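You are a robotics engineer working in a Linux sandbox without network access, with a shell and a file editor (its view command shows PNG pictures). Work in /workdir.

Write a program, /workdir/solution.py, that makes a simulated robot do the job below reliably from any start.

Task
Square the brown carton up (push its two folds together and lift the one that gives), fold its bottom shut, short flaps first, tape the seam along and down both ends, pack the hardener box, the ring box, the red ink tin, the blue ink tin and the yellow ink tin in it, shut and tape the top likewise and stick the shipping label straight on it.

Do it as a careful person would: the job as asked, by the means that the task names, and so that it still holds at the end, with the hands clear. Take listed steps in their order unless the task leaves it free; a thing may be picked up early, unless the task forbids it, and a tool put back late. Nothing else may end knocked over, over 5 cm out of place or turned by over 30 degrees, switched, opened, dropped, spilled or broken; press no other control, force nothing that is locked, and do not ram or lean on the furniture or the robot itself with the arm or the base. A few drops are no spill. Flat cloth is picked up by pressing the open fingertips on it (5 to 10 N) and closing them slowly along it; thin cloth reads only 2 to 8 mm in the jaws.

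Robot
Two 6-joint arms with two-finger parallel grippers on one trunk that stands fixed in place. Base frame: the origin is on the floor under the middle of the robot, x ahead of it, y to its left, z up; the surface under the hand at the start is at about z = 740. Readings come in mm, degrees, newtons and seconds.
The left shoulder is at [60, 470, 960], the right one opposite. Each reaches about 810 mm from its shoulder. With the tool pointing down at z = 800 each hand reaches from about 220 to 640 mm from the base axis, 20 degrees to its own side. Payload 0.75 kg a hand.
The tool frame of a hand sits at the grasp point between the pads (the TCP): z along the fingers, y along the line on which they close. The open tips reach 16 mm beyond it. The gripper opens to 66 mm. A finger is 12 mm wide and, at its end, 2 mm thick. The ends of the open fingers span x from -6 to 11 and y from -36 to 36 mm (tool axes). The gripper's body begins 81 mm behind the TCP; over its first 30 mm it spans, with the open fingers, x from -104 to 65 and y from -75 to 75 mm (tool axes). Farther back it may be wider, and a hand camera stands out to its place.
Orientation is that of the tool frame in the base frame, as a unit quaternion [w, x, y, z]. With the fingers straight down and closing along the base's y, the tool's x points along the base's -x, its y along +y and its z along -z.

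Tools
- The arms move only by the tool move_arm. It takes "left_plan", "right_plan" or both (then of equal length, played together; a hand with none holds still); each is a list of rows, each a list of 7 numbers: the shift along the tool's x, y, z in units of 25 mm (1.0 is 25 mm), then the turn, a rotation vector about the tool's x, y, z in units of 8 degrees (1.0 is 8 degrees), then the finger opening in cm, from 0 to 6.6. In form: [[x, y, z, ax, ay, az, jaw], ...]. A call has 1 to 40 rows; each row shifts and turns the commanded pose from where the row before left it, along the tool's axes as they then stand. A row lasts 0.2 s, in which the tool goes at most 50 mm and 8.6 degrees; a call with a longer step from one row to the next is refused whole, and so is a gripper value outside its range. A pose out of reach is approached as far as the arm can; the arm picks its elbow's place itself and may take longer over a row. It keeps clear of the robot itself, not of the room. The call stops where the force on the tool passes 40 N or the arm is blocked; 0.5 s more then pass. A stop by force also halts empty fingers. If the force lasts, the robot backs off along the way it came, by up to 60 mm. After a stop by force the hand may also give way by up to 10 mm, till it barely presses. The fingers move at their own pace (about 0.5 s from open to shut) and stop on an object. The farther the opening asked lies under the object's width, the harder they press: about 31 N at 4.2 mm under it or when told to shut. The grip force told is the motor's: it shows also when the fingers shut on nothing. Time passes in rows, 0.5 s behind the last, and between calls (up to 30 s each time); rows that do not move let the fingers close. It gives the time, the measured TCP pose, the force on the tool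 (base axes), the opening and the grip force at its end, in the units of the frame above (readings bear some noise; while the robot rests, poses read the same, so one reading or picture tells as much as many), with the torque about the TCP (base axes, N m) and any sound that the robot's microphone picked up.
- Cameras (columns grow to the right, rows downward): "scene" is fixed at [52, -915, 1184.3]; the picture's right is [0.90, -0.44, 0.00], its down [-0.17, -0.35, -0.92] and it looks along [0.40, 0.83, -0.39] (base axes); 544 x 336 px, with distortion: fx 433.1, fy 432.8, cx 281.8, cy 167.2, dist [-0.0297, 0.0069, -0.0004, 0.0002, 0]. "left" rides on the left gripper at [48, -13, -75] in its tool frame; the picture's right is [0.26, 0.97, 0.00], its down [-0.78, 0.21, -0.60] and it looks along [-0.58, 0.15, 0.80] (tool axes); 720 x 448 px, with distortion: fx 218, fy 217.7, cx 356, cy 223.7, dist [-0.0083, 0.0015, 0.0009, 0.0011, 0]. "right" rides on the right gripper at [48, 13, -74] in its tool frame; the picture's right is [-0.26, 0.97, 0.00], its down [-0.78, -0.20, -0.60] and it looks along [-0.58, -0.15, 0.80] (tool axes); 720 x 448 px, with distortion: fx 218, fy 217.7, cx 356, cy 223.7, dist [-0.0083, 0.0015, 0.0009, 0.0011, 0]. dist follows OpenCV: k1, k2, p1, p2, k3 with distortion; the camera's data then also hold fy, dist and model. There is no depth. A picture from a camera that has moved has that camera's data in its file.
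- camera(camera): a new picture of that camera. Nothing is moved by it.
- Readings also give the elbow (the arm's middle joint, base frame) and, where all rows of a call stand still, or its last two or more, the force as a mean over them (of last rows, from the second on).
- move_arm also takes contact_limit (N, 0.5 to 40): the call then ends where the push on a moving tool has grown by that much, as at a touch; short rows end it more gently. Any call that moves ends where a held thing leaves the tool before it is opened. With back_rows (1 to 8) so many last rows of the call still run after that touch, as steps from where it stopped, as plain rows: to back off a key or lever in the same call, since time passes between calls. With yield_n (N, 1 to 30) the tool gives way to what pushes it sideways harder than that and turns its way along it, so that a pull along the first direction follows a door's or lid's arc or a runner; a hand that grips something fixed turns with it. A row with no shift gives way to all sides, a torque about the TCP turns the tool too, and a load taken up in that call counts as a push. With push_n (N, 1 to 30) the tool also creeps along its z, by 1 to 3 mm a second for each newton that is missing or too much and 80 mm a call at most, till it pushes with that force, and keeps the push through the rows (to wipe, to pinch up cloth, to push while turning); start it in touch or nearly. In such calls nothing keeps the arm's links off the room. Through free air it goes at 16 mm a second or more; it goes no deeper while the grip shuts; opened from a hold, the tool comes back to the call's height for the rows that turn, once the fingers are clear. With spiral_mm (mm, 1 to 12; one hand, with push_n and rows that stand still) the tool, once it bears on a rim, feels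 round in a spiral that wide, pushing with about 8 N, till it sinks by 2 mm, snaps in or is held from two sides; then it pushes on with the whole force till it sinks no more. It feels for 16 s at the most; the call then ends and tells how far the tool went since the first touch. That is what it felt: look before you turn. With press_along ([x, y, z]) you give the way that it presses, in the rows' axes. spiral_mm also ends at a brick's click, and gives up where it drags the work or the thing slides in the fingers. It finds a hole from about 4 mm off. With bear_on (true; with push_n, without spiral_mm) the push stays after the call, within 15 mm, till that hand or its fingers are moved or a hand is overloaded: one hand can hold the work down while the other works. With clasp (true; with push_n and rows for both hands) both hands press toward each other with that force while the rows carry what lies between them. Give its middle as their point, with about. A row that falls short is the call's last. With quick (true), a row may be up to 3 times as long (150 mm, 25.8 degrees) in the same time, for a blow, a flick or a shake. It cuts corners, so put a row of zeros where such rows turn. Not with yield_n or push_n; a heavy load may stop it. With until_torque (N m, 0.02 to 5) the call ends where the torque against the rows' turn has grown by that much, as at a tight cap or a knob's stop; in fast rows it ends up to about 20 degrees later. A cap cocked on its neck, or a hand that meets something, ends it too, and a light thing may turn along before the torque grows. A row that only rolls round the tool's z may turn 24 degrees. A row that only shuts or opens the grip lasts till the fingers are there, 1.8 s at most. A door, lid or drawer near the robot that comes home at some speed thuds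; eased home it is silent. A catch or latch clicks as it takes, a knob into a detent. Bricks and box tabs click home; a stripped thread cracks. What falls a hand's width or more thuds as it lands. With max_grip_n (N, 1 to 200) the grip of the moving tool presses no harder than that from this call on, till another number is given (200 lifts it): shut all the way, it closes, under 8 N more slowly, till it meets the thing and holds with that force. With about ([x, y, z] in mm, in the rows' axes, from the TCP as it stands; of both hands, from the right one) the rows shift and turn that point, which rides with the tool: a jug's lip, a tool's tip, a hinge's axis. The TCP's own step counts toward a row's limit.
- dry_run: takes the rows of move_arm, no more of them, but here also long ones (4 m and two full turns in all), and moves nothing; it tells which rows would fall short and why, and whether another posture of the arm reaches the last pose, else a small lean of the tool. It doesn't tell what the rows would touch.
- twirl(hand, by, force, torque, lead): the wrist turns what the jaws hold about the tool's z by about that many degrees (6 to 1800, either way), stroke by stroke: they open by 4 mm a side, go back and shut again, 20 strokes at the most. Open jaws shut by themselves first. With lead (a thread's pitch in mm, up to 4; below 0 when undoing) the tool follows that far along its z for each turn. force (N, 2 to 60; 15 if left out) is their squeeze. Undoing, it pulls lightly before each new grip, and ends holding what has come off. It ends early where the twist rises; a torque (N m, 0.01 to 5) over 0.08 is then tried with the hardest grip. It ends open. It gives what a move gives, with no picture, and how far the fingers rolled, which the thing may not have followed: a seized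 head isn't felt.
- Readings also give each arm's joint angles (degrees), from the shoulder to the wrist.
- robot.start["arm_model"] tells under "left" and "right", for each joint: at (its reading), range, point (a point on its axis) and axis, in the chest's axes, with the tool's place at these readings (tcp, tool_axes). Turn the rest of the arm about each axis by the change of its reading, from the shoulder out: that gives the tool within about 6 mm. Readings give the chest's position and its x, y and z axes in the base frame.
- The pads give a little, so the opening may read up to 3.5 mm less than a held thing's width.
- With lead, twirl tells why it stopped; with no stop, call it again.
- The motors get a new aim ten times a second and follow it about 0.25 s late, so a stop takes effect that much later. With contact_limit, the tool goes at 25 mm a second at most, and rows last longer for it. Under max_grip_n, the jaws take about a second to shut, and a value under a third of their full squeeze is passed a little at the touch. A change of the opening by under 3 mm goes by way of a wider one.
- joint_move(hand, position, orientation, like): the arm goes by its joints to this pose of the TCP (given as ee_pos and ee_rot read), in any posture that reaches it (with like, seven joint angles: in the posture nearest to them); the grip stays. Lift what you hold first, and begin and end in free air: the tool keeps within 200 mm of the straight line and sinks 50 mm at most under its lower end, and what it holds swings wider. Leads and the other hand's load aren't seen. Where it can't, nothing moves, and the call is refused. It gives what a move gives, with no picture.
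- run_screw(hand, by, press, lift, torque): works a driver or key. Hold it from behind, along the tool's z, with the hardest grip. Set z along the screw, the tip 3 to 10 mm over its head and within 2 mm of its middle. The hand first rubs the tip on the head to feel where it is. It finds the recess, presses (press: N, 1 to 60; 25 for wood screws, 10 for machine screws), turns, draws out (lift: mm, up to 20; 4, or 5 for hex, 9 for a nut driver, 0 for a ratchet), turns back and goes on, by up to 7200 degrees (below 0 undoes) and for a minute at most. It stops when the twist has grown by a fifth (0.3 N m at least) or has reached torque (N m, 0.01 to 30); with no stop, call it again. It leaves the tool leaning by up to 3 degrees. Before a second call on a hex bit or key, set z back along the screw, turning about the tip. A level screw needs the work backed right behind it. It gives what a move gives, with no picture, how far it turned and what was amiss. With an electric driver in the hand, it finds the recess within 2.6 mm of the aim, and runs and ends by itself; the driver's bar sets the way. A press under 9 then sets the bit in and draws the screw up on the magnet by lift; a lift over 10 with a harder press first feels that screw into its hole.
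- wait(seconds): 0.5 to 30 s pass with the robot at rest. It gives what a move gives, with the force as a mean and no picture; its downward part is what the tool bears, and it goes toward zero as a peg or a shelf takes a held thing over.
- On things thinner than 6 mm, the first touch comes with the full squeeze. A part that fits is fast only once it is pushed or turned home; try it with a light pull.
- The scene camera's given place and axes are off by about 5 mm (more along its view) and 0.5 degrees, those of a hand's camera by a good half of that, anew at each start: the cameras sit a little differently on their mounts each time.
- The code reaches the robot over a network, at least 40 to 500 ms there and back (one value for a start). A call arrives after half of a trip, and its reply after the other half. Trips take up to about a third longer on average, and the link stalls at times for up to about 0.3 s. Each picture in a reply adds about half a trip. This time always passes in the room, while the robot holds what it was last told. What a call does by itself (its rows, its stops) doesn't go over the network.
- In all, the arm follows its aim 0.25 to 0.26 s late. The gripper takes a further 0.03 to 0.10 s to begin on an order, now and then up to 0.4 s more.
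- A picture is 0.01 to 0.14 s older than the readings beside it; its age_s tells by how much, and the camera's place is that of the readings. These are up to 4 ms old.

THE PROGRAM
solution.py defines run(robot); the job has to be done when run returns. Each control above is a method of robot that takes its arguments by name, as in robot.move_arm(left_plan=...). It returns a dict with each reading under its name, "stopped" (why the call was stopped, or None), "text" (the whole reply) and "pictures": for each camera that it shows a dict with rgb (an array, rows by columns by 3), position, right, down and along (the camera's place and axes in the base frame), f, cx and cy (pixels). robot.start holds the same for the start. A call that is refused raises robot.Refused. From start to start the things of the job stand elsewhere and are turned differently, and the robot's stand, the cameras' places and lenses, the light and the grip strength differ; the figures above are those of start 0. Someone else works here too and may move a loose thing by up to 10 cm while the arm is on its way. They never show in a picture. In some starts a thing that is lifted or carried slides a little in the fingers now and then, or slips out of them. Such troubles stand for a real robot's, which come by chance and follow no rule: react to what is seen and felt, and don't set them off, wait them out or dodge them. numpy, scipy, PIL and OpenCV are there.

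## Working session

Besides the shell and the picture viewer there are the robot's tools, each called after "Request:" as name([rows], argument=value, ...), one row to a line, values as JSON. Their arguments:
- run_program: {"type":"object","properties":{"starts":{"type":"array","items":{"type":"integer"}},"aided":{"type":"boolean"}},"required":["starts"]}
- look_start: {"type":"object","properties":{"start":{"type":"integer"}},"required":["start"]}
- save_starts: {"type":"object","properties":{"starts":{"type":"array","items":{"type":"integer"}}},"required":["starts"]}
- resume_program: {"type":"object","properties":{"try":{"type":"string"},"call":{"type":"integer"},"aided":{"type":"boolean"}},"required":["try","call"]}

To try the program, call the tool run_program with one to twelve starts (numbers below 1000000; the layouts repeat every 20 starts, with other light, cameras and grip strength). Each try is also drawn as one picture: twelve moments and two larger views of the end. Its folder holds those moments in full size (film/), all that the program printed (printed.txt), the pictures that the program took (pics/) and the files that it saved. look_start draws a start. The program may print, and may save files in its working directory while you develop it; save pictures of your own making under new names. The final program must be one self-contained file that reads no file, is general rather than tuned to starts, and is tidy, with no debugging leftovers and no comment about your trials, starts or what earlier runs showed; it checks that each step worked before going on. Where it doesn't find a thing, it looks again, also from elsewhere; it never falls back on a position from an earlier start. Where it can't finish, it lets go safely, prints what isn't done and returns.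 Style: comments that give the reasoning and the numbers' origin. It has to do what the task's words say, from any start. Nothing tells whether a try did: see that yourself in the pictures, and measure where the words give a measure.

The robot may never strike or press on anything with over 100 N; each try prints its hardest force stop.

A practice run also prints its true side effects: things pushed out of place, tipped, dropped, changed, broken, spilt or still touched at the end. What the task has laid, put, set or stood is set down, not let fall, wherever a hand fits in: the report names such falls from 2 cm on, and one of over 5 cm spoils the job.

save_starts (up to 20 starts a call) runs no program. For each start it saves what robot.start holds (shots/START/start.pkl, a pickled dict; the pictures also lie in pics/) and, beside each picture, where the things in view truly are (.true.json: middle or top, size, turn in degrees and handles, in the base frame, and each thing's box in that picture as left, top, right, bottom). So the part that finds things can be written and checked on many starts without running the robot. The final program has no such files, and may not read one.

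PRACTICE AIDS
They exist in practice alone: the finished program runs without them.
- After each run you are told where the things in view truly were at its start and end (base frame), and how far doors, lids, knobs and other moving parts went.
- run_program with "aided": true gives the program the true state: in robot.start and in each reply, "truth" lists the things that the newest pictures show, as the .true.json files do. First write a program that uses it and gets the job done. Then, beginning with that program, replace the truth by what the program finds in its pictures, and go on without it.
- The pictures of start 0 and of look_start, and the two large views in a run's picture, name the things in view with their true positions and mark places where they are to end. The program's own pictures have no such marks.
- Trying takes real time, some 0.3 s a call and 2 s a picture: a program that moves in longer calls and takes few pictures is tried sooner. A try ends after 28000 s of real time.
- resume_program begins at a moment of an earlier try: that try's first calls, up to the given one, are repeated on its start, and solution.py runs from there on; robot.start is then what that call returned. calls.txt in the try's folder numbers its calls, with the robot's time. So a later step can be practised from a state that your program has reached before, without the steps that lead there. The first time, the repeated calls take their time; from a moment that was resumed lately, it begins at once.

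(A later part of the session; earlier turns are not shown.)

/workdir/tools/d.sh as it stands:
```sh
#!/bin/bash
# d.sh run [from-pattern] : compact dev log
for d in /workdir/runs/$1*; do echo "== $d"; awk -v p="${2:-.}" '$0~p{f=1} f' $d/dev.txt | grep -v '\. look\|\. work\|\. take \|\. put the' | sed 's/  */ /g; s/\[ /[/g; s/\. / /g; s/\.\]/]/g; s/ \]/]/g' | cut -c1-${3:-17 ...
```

```bash
cd /workdir; tools/d.sh 053_start14 '' 140 | grep -v "L err"; cat src/i_items.py
```

```text
== /workdir/runs/053_start14
[185 277s]  gun in hand 0.96 [-204.2 32.6 18.6] 48.69 [144.4 32.3 145] [0 0 0]
[194 291s]  gun in hand 0.73 [-203.7 32.6 17.9] 50.59 [139.7 29.2 149.5] [1.1 -6.2 1.3]
[196 293s] roller [141.8 -1.6 -15] gun err [-0.1 0.5 0.9] 
[200 296s] roller [107.7 -0.6 -14.7] gun err [-1.8 6.7 1] 
[201 301s] heard rip, rip
[202 301s] roller [107.1 0.4 45.6] gun err [-1.3 7.4 0.9] 
[204 302s] roller [128.2 0.5 46.9] gun err [2.6 2.2 1.8] 
[206 307s] roller [101.4 -1.4 76] gun err [2 1.1 1.1] 
[209 307s]  gun in hand 0.69 [-207 32.1 18.2] 49.69 [143.7 29.4 150.1] [2.9 -7.4 2.6]
[211 308s] roller [103.1 -1.2 72.3] gun err [-0.2 -1.1 0.4] 
[214 314s] heard rip, rip, rip
[215 314s] roller [19.9 -0.2 64.6] gun err [-1.1 -2.2 1.2] 
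[216 319s] heard rip
[219 321s]  gun in hand 0.70 [-208.8 34.4 22.1] 44.13 [157.3 29 138.7] [2.9 -7.4 2.6]
[220 327s] heard rip, rip, rip, rip
[221 327s] roller [-106.6 0.6 60.5] gun err [-4.8 1 3.4] 
[223 334s] roller [-134.2 0.6 65.4] gun err [-6.3 1.7 2.9] 
[225 334s]  gun in hand 0.57 [-208.3 32.8 20] 45.83 [153.6 30.2 141.7] [1.9 -7.5 4.5]
[226 335s] CHECKPOINT edge wall=97
[228 336s] roller [-135 2.2 45.3] gun err [-4.2 -0.7 1.9] 
[231 340s] heard rip
[232 340s] roller [-100.2 -1.1 44.9] gun err [-0.7 -8.6 3.3] 
[233 344s] heard rip
[234 344s] roller [-97.3 -2.2 -4.2] gun err [-1.2 -10.9 4.4] 
[236 345s] roller [-126.7 1.5 -2.6] gun err [-2.5 -10.4 5.6] 
[237 351s] heard snap
[238 351s] roller [-187.2 -2 124] gun err [5.1 -5.6 -4.8] 
[239 353s] True
[250 376s]  tape gun 0.83 [8.3 2.7 0]
[254 381s]  carton 0.86 [382 -80 -29 1 90 90 90 90]
[254 381s]  seam 1.00
[255 382s] CHECKPOINT back wall=156


# ----------------------------------------------------------------------------------------------
# Picking and placing the five items, which all stand on the left arm's side
# ----------------------------------------------------------------------------------------------

PAD = vec(2, 0, 8)      # the point between the fingers that is brought to an item's middle


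def item_grasp(item, lean, spin):
    """The tool in an item's frame: across its width, near its top, leaning along its length."""
    return touching(max(item.size[2] - 12, 15) * Z, attitude(lean, spin, spin), PAD)


def item_balls(item, grasp):
    length, width, height = item.size
    r = min(width, height) / 2
    middles = [(x, y, height / 2) for x in np.linspace(r - length / 2, length / 2 - r, 4) for y in (r - width / 2, width / 2 - r)]
    return np.column_stack([grasp.inv() @ middles, np.full(len(middles), r + 1)])


def holds(arm, item):
    return abs(arm.width - item.size[1] + 1.5) < 5


def grasps(bench, item, leans):
    """Ways to take an item off the table: room, the tool in the item's frame, joint angles above."""
    arm, blocks, options = bench.rig.left, bench.blocks(item), []
    for lean, spin in product(leans, range(0, 360, 30 if item in bench.tins else 180)):
        grasp = item_grasp(item, lean, spin)
        room, q = ease(arm, [(item.pose @ grasp).moved(h * Z) for h in (80, 40, 0)], blocks)
        options.append((min(room, 15) - abs(lean) / 20 - np.abs(q - arm.q).max() / 100, grasp, q))
    return options


def slide_out(bench, item):
    """Draw an item that the jaws can't get round into the open, with the fingertips on its top."""
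    rig, arm, blocks, options = bench.rig, bench.rig.left, bench.blocks(item), []
    for azimuth, spin in product(range(0, 360, 30), range(0, 360, 90)):
        start = touching(item.pose.p + item.size[2] * Z + 10 * heading(azimuth), attitude(25, azimuth, azimuth + spin))
        shift = 45 * heading(azimuth)
        room, q = ease(arm, [start.ahead(-80), start, start.moved(shift)], blocks, 0)
        gap = gap_of_blocks([(pose.moved(shift), half) for pose, half in item.blocks], blocks)
        options.append((min(room, gap / 2), start, shift, q))
    start, shift, q = best(options, f"slide the {item.name} out")
    arm.jaw = 0
    travel(rig, bench.blocks(), left=q)
    rig.move(left=[start.ahead(-5), Press(start, -4 * Z), Press(start.moved(1.2 * shift), -4 * Z),
                   start.moved(shift).ahead(-60)], step=8)
    item.pose, arm.jaw = item.pose.moved(shift), OPEN


def pick(bench, item, leans):
    """Lift an item off the table. Gives the tool's pose in the item's frame."""
    rig, arm = bench.rig, bench.rig.left
    for _ in range(7):
        room, grasp, q = roomiest(grasps(bench, item, leans))
        note(f"take {item.name}", (room,))
        if room < -1:
            slide_out(bench, item)
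            continue
        arm.jaw = OPEN
        travel(rig, bench.blocks(), left=q)
        if not bench.stayed(item, [rig.look("left")]):
            continue
        rig.move(left=(item.pose @ grasp).moved(32 * Z), step=20)
        rig.settle(arm)
        rig.move(left=item.pose @ grasp, step=10)
        rig.settle(arm)
        if np.linalg.norm(arm.pose.p - (item.pose @ grasp).p) < 6:
            rig.grip(arm, 0, max_grip_n=20)
        if holds(arm, item):
            # The jaws centre the item between them; the other two ways it stays where it stood.
            grasp = grasp @ Pose(((item.pose @ grasp).inv() @ arm.pose).p * (1, 0, 1))
            rig.move(left=arm.goal.moved(65 * Z), step=15)
            if holds(arm, item):
                arm.held = item_balls(item, grasp)
                return grasp
        rig.grip(arm, OPEN)
        rig.move(left=q)
    raise Trouble(f"the {item.name} could not be picked up")


def set_down(rig, item, pose, grasp, rise):
    """Lower a held item to a pose from right above it, let go and draw the fingers up."""
    arm = rig.left
    rig.settle(arm, within=1.5)
    rig.move(left=(pose @ grasp).moved(8 * Z), step=10)
    rig.settle(arm, within=1.5)
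    rig.move(left=Press(pose @ grasp, -Z), step=4)
    item.pose, arm.held = pose, None
    rig.grip(arm, min(item.size[1] + 9, OPEN))
    rig.move(left=arm.pose.moved(30 * Z), step=10)
    rig.move(left=(pose @ grasp).moved(rise * Z), step=25)


def lost(bench, item):
    """After a carry: whether the item has slipped out. If so, it is looked for."""
    arm = bench.rig.left
    if holds(arm, item):
        return False
    arm.held, item.pose = None, on_table(*arm.pose.p[:2], 0)
    bench.rig.grip(arm, OPEN)
    bench.rig.move(left=arm.pose.moved(30 * Z))
    bench.find(item)
    return True


def free_spot(bench, item, grasp, least_y):
    """A place left of least_y, in easy reach, with room for the fingers all round the item.
    Gives the item's pose there and the joint angles above it."""
    arm, blocks, spots, options = bench.rig.left, bench.blocks(item), [], []
    for x, y, turn in product(range(220, 600, 15), range(int(least_y), 500, 15), (0, 50, -50)):
        pose = on_table(x, y, item.pose.yaw + turn)
        reach = np.linalg.norm((pose.p - SHOULDER["left"])[:2])
        balls = item_balls(item, pose.inv())
        if 270 < reach < 520 and min(bench.inset(ball[:3]) - ball[3] for ball in balls) > 30:
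            gap = gap_to_blocks(balls, blocks)
            spots.append((min(gap, 45) - np.linalg.norm(pose.p - item.pose.p) / 50 - abs(turn) / 60, pose))
    for worth, pose in sorted(spots, key=lambda spot: -spot[0])[:100]:
        room, q = ease(arm, [(pose @ grasp).moved(h * Z) for h in (65, 30, 0)], blocks, near=arm.q)
        options.append((min(room, 15) + worth / 3 - np.abs(q - arm.q).max() / 100, pose, q))
    return best(options, f"put the {item.name} aside", 5)


def clear_space(bench, least_y):
    """Put the items that stand where the carton is to be worked on farther to the left."""
    rig, arm = bench.rig, bench.rig.left
    for _ in range(2 * len(bench.items)):
        near = [item for item in bench.items if item.pose.p[1] < least_y]
        if not near:
            return
        leans = (0, 15, -15, 30, -30)
        item = max(near, key=lambda item: roomiest(grasps(bench, item, leans))[0])
        grasp = pick(bench, item, leans)
        spot, q = free_spot(bench, item, grasp, least_y + 20)
        travel(rig, bench.blocks(item), left=q)
        if not lost(bench, item):
            set_down(rig, item, spot, grasp, 70)
    raise Trouble("the items could not be put aside")
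```

```bash
cd /workdir && wc -l src/*.py && ls exp tools tmp
```

```text
   174 src/a_geom.py
   265 src/b_robot.py
   121 src/c_view.py
   211 src/d_room.py
    98 src/dev.py
    73 src/e_carton.py
   183 src/f_fit.py
   105 src/g_things.py
   209 src/h_survey.py
   140 src/i_items.py
   135 src/j_square.py
    89 src/k_turn.py
   105 src/l_flaps.py
   206 src/m_tape.py
  2114 total
exp:
e1.py
e10.py
e11.py
e12.py
e13.py
e14.py
e15.py
e16.py
e17.py
e18.py
e19.py
e2.py
e20.py
e21.py
e22.py
e23.py
e24.py
e25.py
e26.py
e27.py
e28.py
e29.py
e3.py
e4.py
e5.py
e6.py
e7.py
e8.py
e9.py
p1.py
p2.py
p3.py
p4.py
p5.py
s1.py

tmp:
a.txt
b.txt
cal.py
cal0.pkl
cal1.pkl
cal10.pkl
cal11.pkl
cal12.pkl
cal13.pkl
cal14.pkl
cal15.pkl
cal16.pkl
cal17.pkl
cal18.pkl
cal19.pkl
cal2.pkl
cal3.pkl
cal4.pkl
cal5.pkl
cal6.pkl
cal7.pkl
cal8.pkl
cal9.pkl
col.py
design.py
design2.py
fm.py
g003.png
g005.png
g007.png
hand.py
k.py
k2.py
k3.py
k4.py
lay.png
lay.py
lay2.py
m.png
m2.png
mock
o0
o1
o2
obs0.pkl
obs1.pkl
obs10.pkl
obs11.pkl
obs12.pkl
obs13.pkl
obs14.pkl
obs15.pkl
obs16.pkl
obs17.pkl
obs18.pkl
obs19.pkl
obs2.pkl
obs3.pkl
obs4.pkl
obs5.pkl
obs6.pkl
obs7.pkl
obs8.pkl
obs9.pkl
ortho.py
pnp.pkl
pnp.py
reach.py
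rect.py
sc0.png
sc1.png
stops.py
sum.py
t1.py
t10.py
t11.py
t12.py
t13.py
t2.py
t20.py
t21.py
t22.py
t23.py
t24.py
t25.py
t26.py
t3.py
t4.py
t5.py
t6.py
t7.py
t8.py
t9.py
things0.pkl
things1.pkl
things10.pkl
things11.pkl
things12.pkl
things13.pkl
things14.pkl
things15.pkl
things16.pkl
things17.pkl
things18.pkl
things19.pkl
things2.pkl
things3.pkl
things4.pkl
things5.pkl
things6.pkl
things7.pkl
things8.pkl
things9.pkl
tsearch.py

tools:
d.sh
lib.py
mock.py
mock_extra.py
mockall.sh
mont.py
```

```bash
cd /workdir && cat src/a_geom.py src/b_robot.py
```

```text
import copy
import re
from itertools import product

import cv2
import numpy as np
from scipy.optimize import least_squares
from scipy.spatial.transform import Rotation

# ----------------------------------------------------------------------------------------------
# Geometry. Lengths are in mm, angles in degrees, in the robot's base frame unless said otherwise.
# ----------------------------------------------------------------------------------------------

X, Y, Z = np.eye(3)
TABLE = 740.0


def vec(*numbers):
    return np.array(numbers, float)


def unit(v):
    v = np.asarray(v, float)
    return v / np.linalg.norm(v)


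def rot(axis, degrees):
    return Rotation.from_rotvec(unit(axis) * np.radians(degrees)).as_matrix()


def rotvec(R):
    return np.degrees(Rotation.from_matrix(R).as_rotvec())


def from_rotvec(degrees):
    return Rotation.from_rotvec(np.radians(degrees)).as_matrix()


def cos(degrees):
    return np.cos(np.radians(degrees))


def sin(degrees):
    return np.sin(np.radians(degrees))


def atan2(y, x):
    return np.degrees(np.arctan2(y, x))


def rot_x(a):
    c, s = cos(a), sin(a)
    return np.array([[1, 0, 0], [0, c, -s], [0, s, c]])


def rot_y(a):
    c, s = cos(a), sin(a)
    return np.array([[c, 0, s], [0, 1, 0], [-s, 0, c]])


def rot_z(a):
    c, s = cos(a), sin(a)
    return np.array([[c, -s, 0], [s, c, 0], [0, 0, 1]])


def wrap(degrees, period=360.0):
    return (degrees + period / 2) % period - period / 2


def heading(degrees):
    return vec(cos(degrees), sin(degrees), 0)


def axes(z, x):
    """The orientation whose z is `z` and whose x lies as near to `x` as it can."""
    z = unit(z)
    x = unit(np.asarray(x, float) - z * np.dot(x, z))
    return np.column_stack([x, np.cross(z, x), z])


class Pose:
    """A rigid frame: position p and rotation matrix R."""

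    def __init__(self, p=(0, 0, 0), R=np.eye(3)):
        self.p = np.array(p, float)
        self.R = np.array(R, float)

    def __matmul__(self, other):
        if isinstance(other, Pose):
            return Pose(self.p + self.R @ other.p, self.R @ other.R)
        return np.asarray(other, float) @ self.R.T + self.p

    def inv(self):
        return Pose(-self.R.T @ self.p, self.R.T)

    def moved(self, shift):
        return Pose(self.p + shift, self.R)

    def ahead(self, mm):
        """Shifted along its own z: for a tool, along the fingers."""
        return Pose(self.p + mm * self.R[:, 2], self.R)

    def turned(self, R, about=None):
        about = self.p if about is None else about
        return Pose(about + R @ (self.p - about), R @ self.R)

    def toward(self, other, part):
        return Pose(self.p + part * (other.p - self.p),
                    self.R @ from_rotvec(part * rotvec(self.R.T @ other.R)))

    @property
    def yaw(self):
        return atan2(self.R[1, 0], self.R[0, 0])


# Link lengths and joint ranges, as robot.start["arm_model"] gives them (its third joint is rigid).
UPPER_ARM = vec(59.55, 0, 300)
FOREARM = 300.0
HAND = 199.8
JOINT_MIN = vec(-175, -104, 2, -175, -105, -175)
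JOINT_MAX = vec(175, 70, 178, 175, 126, 175)
SHOULDER = {"left": vec(60, 470, 960), "right": vec(60, -470, 960)}
MIRROR = {"left": -1.0, "right": 1.0}


def chain(side, q):
    """Tool pose, and a point on each joint's axis with that axis, at joint angles q."""
    s = MIRROR[side]
    R0 = rot_z(s * q[0])
    R1 = R0 @ rot_y(q[1])
    R2 = R1 @ rot_y(q[2])
    R3 = R2 @ rot_z(s * q[3])
    R5 = R3 @ rot_y(q[4]) @ rot_z(s * q[5])
    elbow = SHOULDER[side] + R1 @ UPPER_ARM
    wrist = elbow + FOREARM * R2[:, 2]
    points = np.array([SHOULDER[side], SHOULDER[side], elbow, wrist, wrist, wrist])
    joint_axes = np.array([s * Z, R0[:, 1], R0[:, 1], s * R2[:, 2], R3[:, 1], s * R5[:, 2]])
    return Pose(wrist + HAND * R5[:, 2], R5), points, joint_axes


def forward(side, q):
    return chain(side, q)[0]


def jacobian(side, q):
    """Rows: the TCP's velocity (m) and spin per radian of each joint."""
    tool, points, joint_axes = chain(side, q)
    return np.vstack([np.cross(joint_axes, (tool.p - points) / 1000).T, joint_axes.T])


def inverse(side, pose, near=None):
    """Joint angles for a tool pose, elbow up. Of the two wrist postures it gives the one nearest
    to `near`, or the one with the wrist bent forward. Out of reach, the arm is stretched."""
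    s = MIRROR[side]
    w = pose.p - HAND * pose.R[:, 2] - SHOULDER[side]
    bearing = atan2(w[1], w[0])
    upper, offset = np.linalg.norm(UPPER_ARM), atan2(UPPER_ARM[0], UPPER_ARM[2])
    bend = np.degrees(np.arccos(np.clip(
        (w @ w - upper ** 2 - FOREARM ** 2) / (2 * upper * FOREARM), -1, 1)))
    lean = atan2(np.hypot(w[0], w[1]), w[2]) - atan2(FOREARM * sin(bend), upper + FOREARM * cos(bend))
    arm = [s * bearing, lean - offset, bend + offset]
    M = (rot_z(bearing) @ rot_y(lean + bend)).T @ pose.R
    roll, pitch = atan2(M[1, 2], M[0, 2]), atan2(np.hypot(M[0, 2], M[1, 2]), M[2, 2])
    spin = atan2(M[2, 1], -M[2, 0])
    postures = [vec(*arm, s * roll, pitch, s * spin),
                vec(*arm, wrap(s * roll + 180), -pitch, wrap(s * spin + 180))]
    if near is None:
        return postures[0]
    return min(postures, key=lambda q: np.abs(wrap(q - near)).sum())


def joint_margin(q):
    """Degrees to the nearest joint limit; the elbow's is where the arm is stretched (11.2)."""
    return min((q - JOINT_MIN).min(), (JOINT_MAX - q).min(), q[2] - 12.0)


# ----------------------------------------------------------------------------------------------
# The arms
# ----------------------------------------------------------------------------------------------

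SIDES = ("left", "right")
OPEN = 66.0
TIP = 16.0                      # the fingertips lie this far beyond the TCP
HEEL, TOE = vec(-3.5, 0, TIP), vec(8, 0, TIP)       # their two corners

# A joint stops short of its command by its friction (degrees, from command minus reading in slow
# free moves); the two lifting joints also hang a little below it.
FRICTION = vec(0.22, 0.6, 0.52, 0.15, 0.12, 0.35)
DROOP = vec(0, -0.2, -0.1, 0, 0, 0)
# Degrees that a joint gives per N m (command minus reading against the force, pushing on things).
COMPLIANCE = vec(0.75, 0.28, 0.25, 0.55, 0.33, 3.0)


class Trouble(Exception):
    """A step could not be done."""


class Slipped(Trouble):
    """A thing has left the hand."""

    def __init__(self, thing):
        super().__init__(f"the {thing.name} slipped out of the hand")


def gravity_torques(side, q):
    """N m about each joint from the weight of three links of about 0.8 kg."""
    tool, points, joint_axes = chain(side, q)
    shoulder, elbow, wrist = points[1:4]
    middles = [(1, shoulder + 0.72 * (elbow - shoulder)), (2, elbow + 0.62 * (wrist - elbow)),
               (5, wrist + 0.5 * (tool.p - wrist))]
    torques = np.zeros(6)
    for last, middle in middles:
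        about = (np.cross((middle - points) / 1000, -8.0 * Z) * joint_axes).sum(1)
        torques[:last + 1] += about[:last + 1]
    return torques


def camera_pose(picture):
    return Pose(picture["position"], axes(picture["along"], picture["right"]))


class Arm:
    """One arm. `pose` and `goal` are where the tool truly is and is meant to be; `aim` is the
    pose that the robot has been commanded, which leads the goal by the friction and by `bias`."""

    def __init__(self, side, reply):
        self.side = side
        self.offsets = np.zeros(6)          # true joint angle minus reading
        self.sag = np.zeros(6)              # the same, per N m of the arm's weight
        self.base = Pose()                  # how the whole arm is off its given place
        self.bias = np.zeros(6)
        self.lead = np.zeros(6)
        self.touch_point = TIP * Z          # where the tool touches the work (tool frame)
        self.load, self.load_point = 0.0, np.zeros(3)
        self.held = None                    # balls round what the hand holds (tool frame)
        self.jaw = OPEN
        self.read(reply)
        self.restart()
        self.eye = self.aim.inv() @ camera_pose(reply["pictures"][side])

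    def read(self, reply):
        """The tool's pose reads steadier than the joint angles, so these only pick the posture."""
        s = self.side
        tool = Pose(reply[s + "_ee_pos"], Rotation.from_quat(np.roll(reply[s + "_ee_rot"], -1)).as_matrix())
        angles = np.delete(np.array(reply[s + "_joint angles"], float), 2)
        off = forward(s, angles)
        twist = np.r_[np.degrees(tool.p - off.p) / 1000, rotvec(tool.R @ off.R.T)]
        self.q = angles + np.linalg.pinv(jacobian(s, angles), 0.01) @ twist
        self.force = np.array(reply.get(s + "_mean force", reply[s + "_wrist_force"]), float)
        self.width = reply[s + "_width"]

    def restart(self):
        """After a stop the robot takes the measured pose as its command."""
        self.goal_q = self.q.copy()
        self.push = np.zeros(3)
        self.aim = forward(self.side, self.q)

    def error(self, q):
        return self.offsets + self.sag * gravity_torques(self.side, q)

    def true(self, q):
        return self.base @ forward(self.side, q + self.error(q))

    @property
    def pose(self):
        return self.true(self.q)

    @property
    def goal(self):
        return self.true(self.goal_q)

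    def joints_for(self, pose, near=None):
        q = inverse(self.side, self.base.inv() @ pose, near)
        return q - self.error(q)

    def give(self, q, force, at):
        """How far the joints give when the tool's point `at` pushes with a force."""
        lever = forward(self.side, q).R @ at / 1000
        return COMPLIANCE * (jacobian(self.side, q).T @ np.r_[force, np.cross(lever, force)])

    def shortfall(self):
        """What the touch point lacks of its goal (mm), and the push that would make up for it."""
        lack = self.goal @ self.touch_point - self.pose @ self.touch_point
        here = forward(self.side, self.q) @ self.touch_point
        yields = np.column_stack([forward(self.side, self.q + self.give(self.q, force, self.touch_point))
                                  @ self.touch_point - here for force in (X, Y, Z)])
        # The added 1 mm/N keeps the push small along a stretched arm, which hardly yields.
        return lack, np.linalg.solve(yields + np.eye(3), lack)

    def row_to(self, q, push):
        """The row that takes the command on to joint angles q, pushing with a force."""
        self.lead = np.clip(self.lead + 4 * (q - self.goal_q), -FRICTION, FRICTION)
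        self.goal_q, self.push = q, push
        ahead = (self.lead + DROOP + self.bias + self.give(q, push, self.touch_point)
                 + self.give(q, self.load * Z, self.load_point))
        step = self.aim.inv() @ forward(self.side, q + ahead)
        step = Pose().toward(step, 1 / max(1, np.linalg.norm(step.p) / 49, np.linalg.norm(rotvec(step.R)) / 8.5))
        self.aim = self.aim @ step
        return [*map(float, step.p / 25), *map(float, rotvec(step.R) / 8), self.jaw / 10]


class Press(Pose):
    """A goal at which the tool also pushes with a force (N, base axes)."""

    def __init__(self, pose, force):
        super().__init__(pose.p, pose.R)
        self.force = np.array(force, float)


class Swing:
    """A goal that is reached by turning the joints evenly, not along a straight line."""

    def __init__(self, pose, near=None):
        self.pose, self.near = pose, near


class Rig:
    def __init__(self, robot):
        self.robot = robot
        self.arms = {side: Arm(side, robot.start) for side in SIDES}
        self.left, self.right = self.arms["left"], self.arms["right"]
        self.mounts = {camera: Pose() for camera in (*SIDES, "scene")}      # true pose in the told one
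        self.white = {camera: np.full(3, 200.0) for camera in self.mounts}  # the table's colour
        self.heard = ""

    def leg(self, arm, q, goal, count):
        """Joint angles of `count` rows from q to a goal."""
        parts = np.arange(1, count + 1) / count
        if isinstance(goal, Swing):
            goal = arm.joints_for(goal.pose, goal.near)
        if not isinstance(goal, Pose):
            return [q + part * (goal - q) for part in parts]
        start, track = arm.true(q), []
        for part in parts:
            q = arm.joints_for(start.toward(goal, part), q)
            track.append(q)
        return track

    def move(self, left=None, right=None, step=36.0, turn=6.5, **options):
        """Take one or both hands through their goals together, by at most `step` mm and `turn`
        degrees a row (the rest up to the robot's 50 mm and 8.6 degrees is for the friction lead).
        Gives the reason if the robot stopped on the way."""
        ways = {self.arms[s]: w if isinstance(w, list) else [w]
                for s, w in zip(SIDES, (left, right)) if w is not None}
        tracks = {arm: [(arm.goal_q, arm.push)] for arm in ways}
        for k in range(max(map(len, ways.values()))):
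            goals = {arm: way[min(k, len(way) - 1)] for arm, way in ways.items()}
            pushes = {arm: getattr(goal, "force", np.zeros(3)) for arm, goal in goals.items()}
            count = int(1 + max(np.linalg.norm(pushes[arm] - tracks[arm][-1][1]) for arm in ways) // 5)
            while True:
                legs = {arm: self.leg(arm, tracks[arm][-1][0], goals[arm], count) for arm in ways}
                excess = 0.0
                for arm, leg in legs.items():
                    poses = [forward(arm.side, q) for q in [tracks[arm][-1][0]] + leg]
                    for a, b in zip(poses, poses[1:]):
                        excess = max(excess, np.linalg.norm(b.p - a.p) / step,
                                     np.linalg.norm(rotvec(a.R.T @ b.R)) / turn)
                if excess <= 1.02:
                    break
                count = max(count + 1, int(count * excess))
            for arm, leg in legs.items():
                tracks[arm] += zip(leg, np.linspace(tracks[arm][-1][1], pushes[arm], count + 1)[1:])
        for arm, track in tracks.items():
            worst = min((q for q, _ in track[1:]), key=joint_margin)
            if joint_margin(worst) < 0.5:
                raise Trouble(f"the {arm.side} arm does not reach {forward(arm.side, worst).p.round()} ({worst.round()})")
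        first = 1
        while first < len(track):
            stopped = self.send({arm: track[first:first + 40] for arm, track in tracks.items()}, options)
            if not stopped:
                first += 40
            elif "left the tool" in stopped and all(arm.held is None for arm in tracks):
                # The robot also stops when a flap gives way between the jaws.
                first += int(re.search(r"row (\d+)", stopped)[1])
            else:
                return stopped
        return None

    def work(self, limit=8.0, within=5.0, step=10.0, **ways):
        """Like move, against work that resists: the arms yield by up to 7 mm a newton, so after
        each goal they push harder, by `limit` N at most, toward what they lack of it."""
        extra = {side: np.zeros(3) for side in ways}
        for goals in zip(*ways.values()):
            for _ in range(3):
                self.move(step=step, **{side: Press(goal, getattr(goal, "force", 0) + extra[side])
                                        for side, goal in zip(ways, goals)})
                worst = 0.0
                for side in ways:
                    lack, push = self.arms[side].shortfall()
                    worst = max(worst, np.linalg.norm(lack))
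                    extra[side] += 0.9 * push
                    extra[side] /= max(1, np.linalg.norm(extra[side]) / limit)
                note("work", (worst, *extra.values()))
                if worst < within:
                    break
        return worst

    def send(self, tracks, options):
        plans = {arm.side + "_plan": [arm.row_to(*row) for row in track] for arm, track in tracks.items()}
        reply = self.robot.move_arm(**plans, **options)
        for arm in self.arms.values():
            arm.read(reply)
        self.heard += str(reply.get("heard", ""))
        stopped = reply["stopped"] or ("out of reach" if "out of reach" in reply["text"] else None)
        if stopped:
            for arm in self.arms.values():
                arm.restart()
        return stopped

    def by_joints(self, arm, q):
        arm.aim, arm.goal_q = forward(arm.side, q), q
        arm.read(self.robot.joint_move(hand=arm.side, position=arm.aim.p.tolist(), like=np.insert(q, 2, 0).tolist(),
                                       orientation=np.roll(Rotation.from_matrix(arm.aim.R).as_quat(), 1).tolist()))

    def stay(self, arm, rows=1, **options):
        return self.send({arm: [(arm.goal_q, arm.push)] * rows}, options)

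    def settle(self, *arms, within=2.0, tries=2):
        """In free air: make up for what the joints still lack of their goal."""
        for _ in range(tries):
            off = [arm for arm in arms if np.linalg.norm(arm.pose.p - arm.goal.p) > within
                   or np.abs(arm.q - arm.goal_q).max() > 0.4 * within]
            if not off:
                return
            tracks = {}
            for arm in off:
                lack = arm.goal_q - arm.q
                arm.bias += 0.6 * np.clip(lack, -4, 4)
                tracks[arm] = [(arm.q + lack / 2, arm.push), (arm.goal_q, arm.push)]
                arm.goal_q = arm.q
            self.send(tracks, {})

    def grip(self, arm, opening, **options):
        arm.jaw = opening
        self.stay(arm, **options)
        return arm.width

    def look(self, camera):
        return View(self, camera, self.robot.camera(camera=camera)["pictures"][camera])
```

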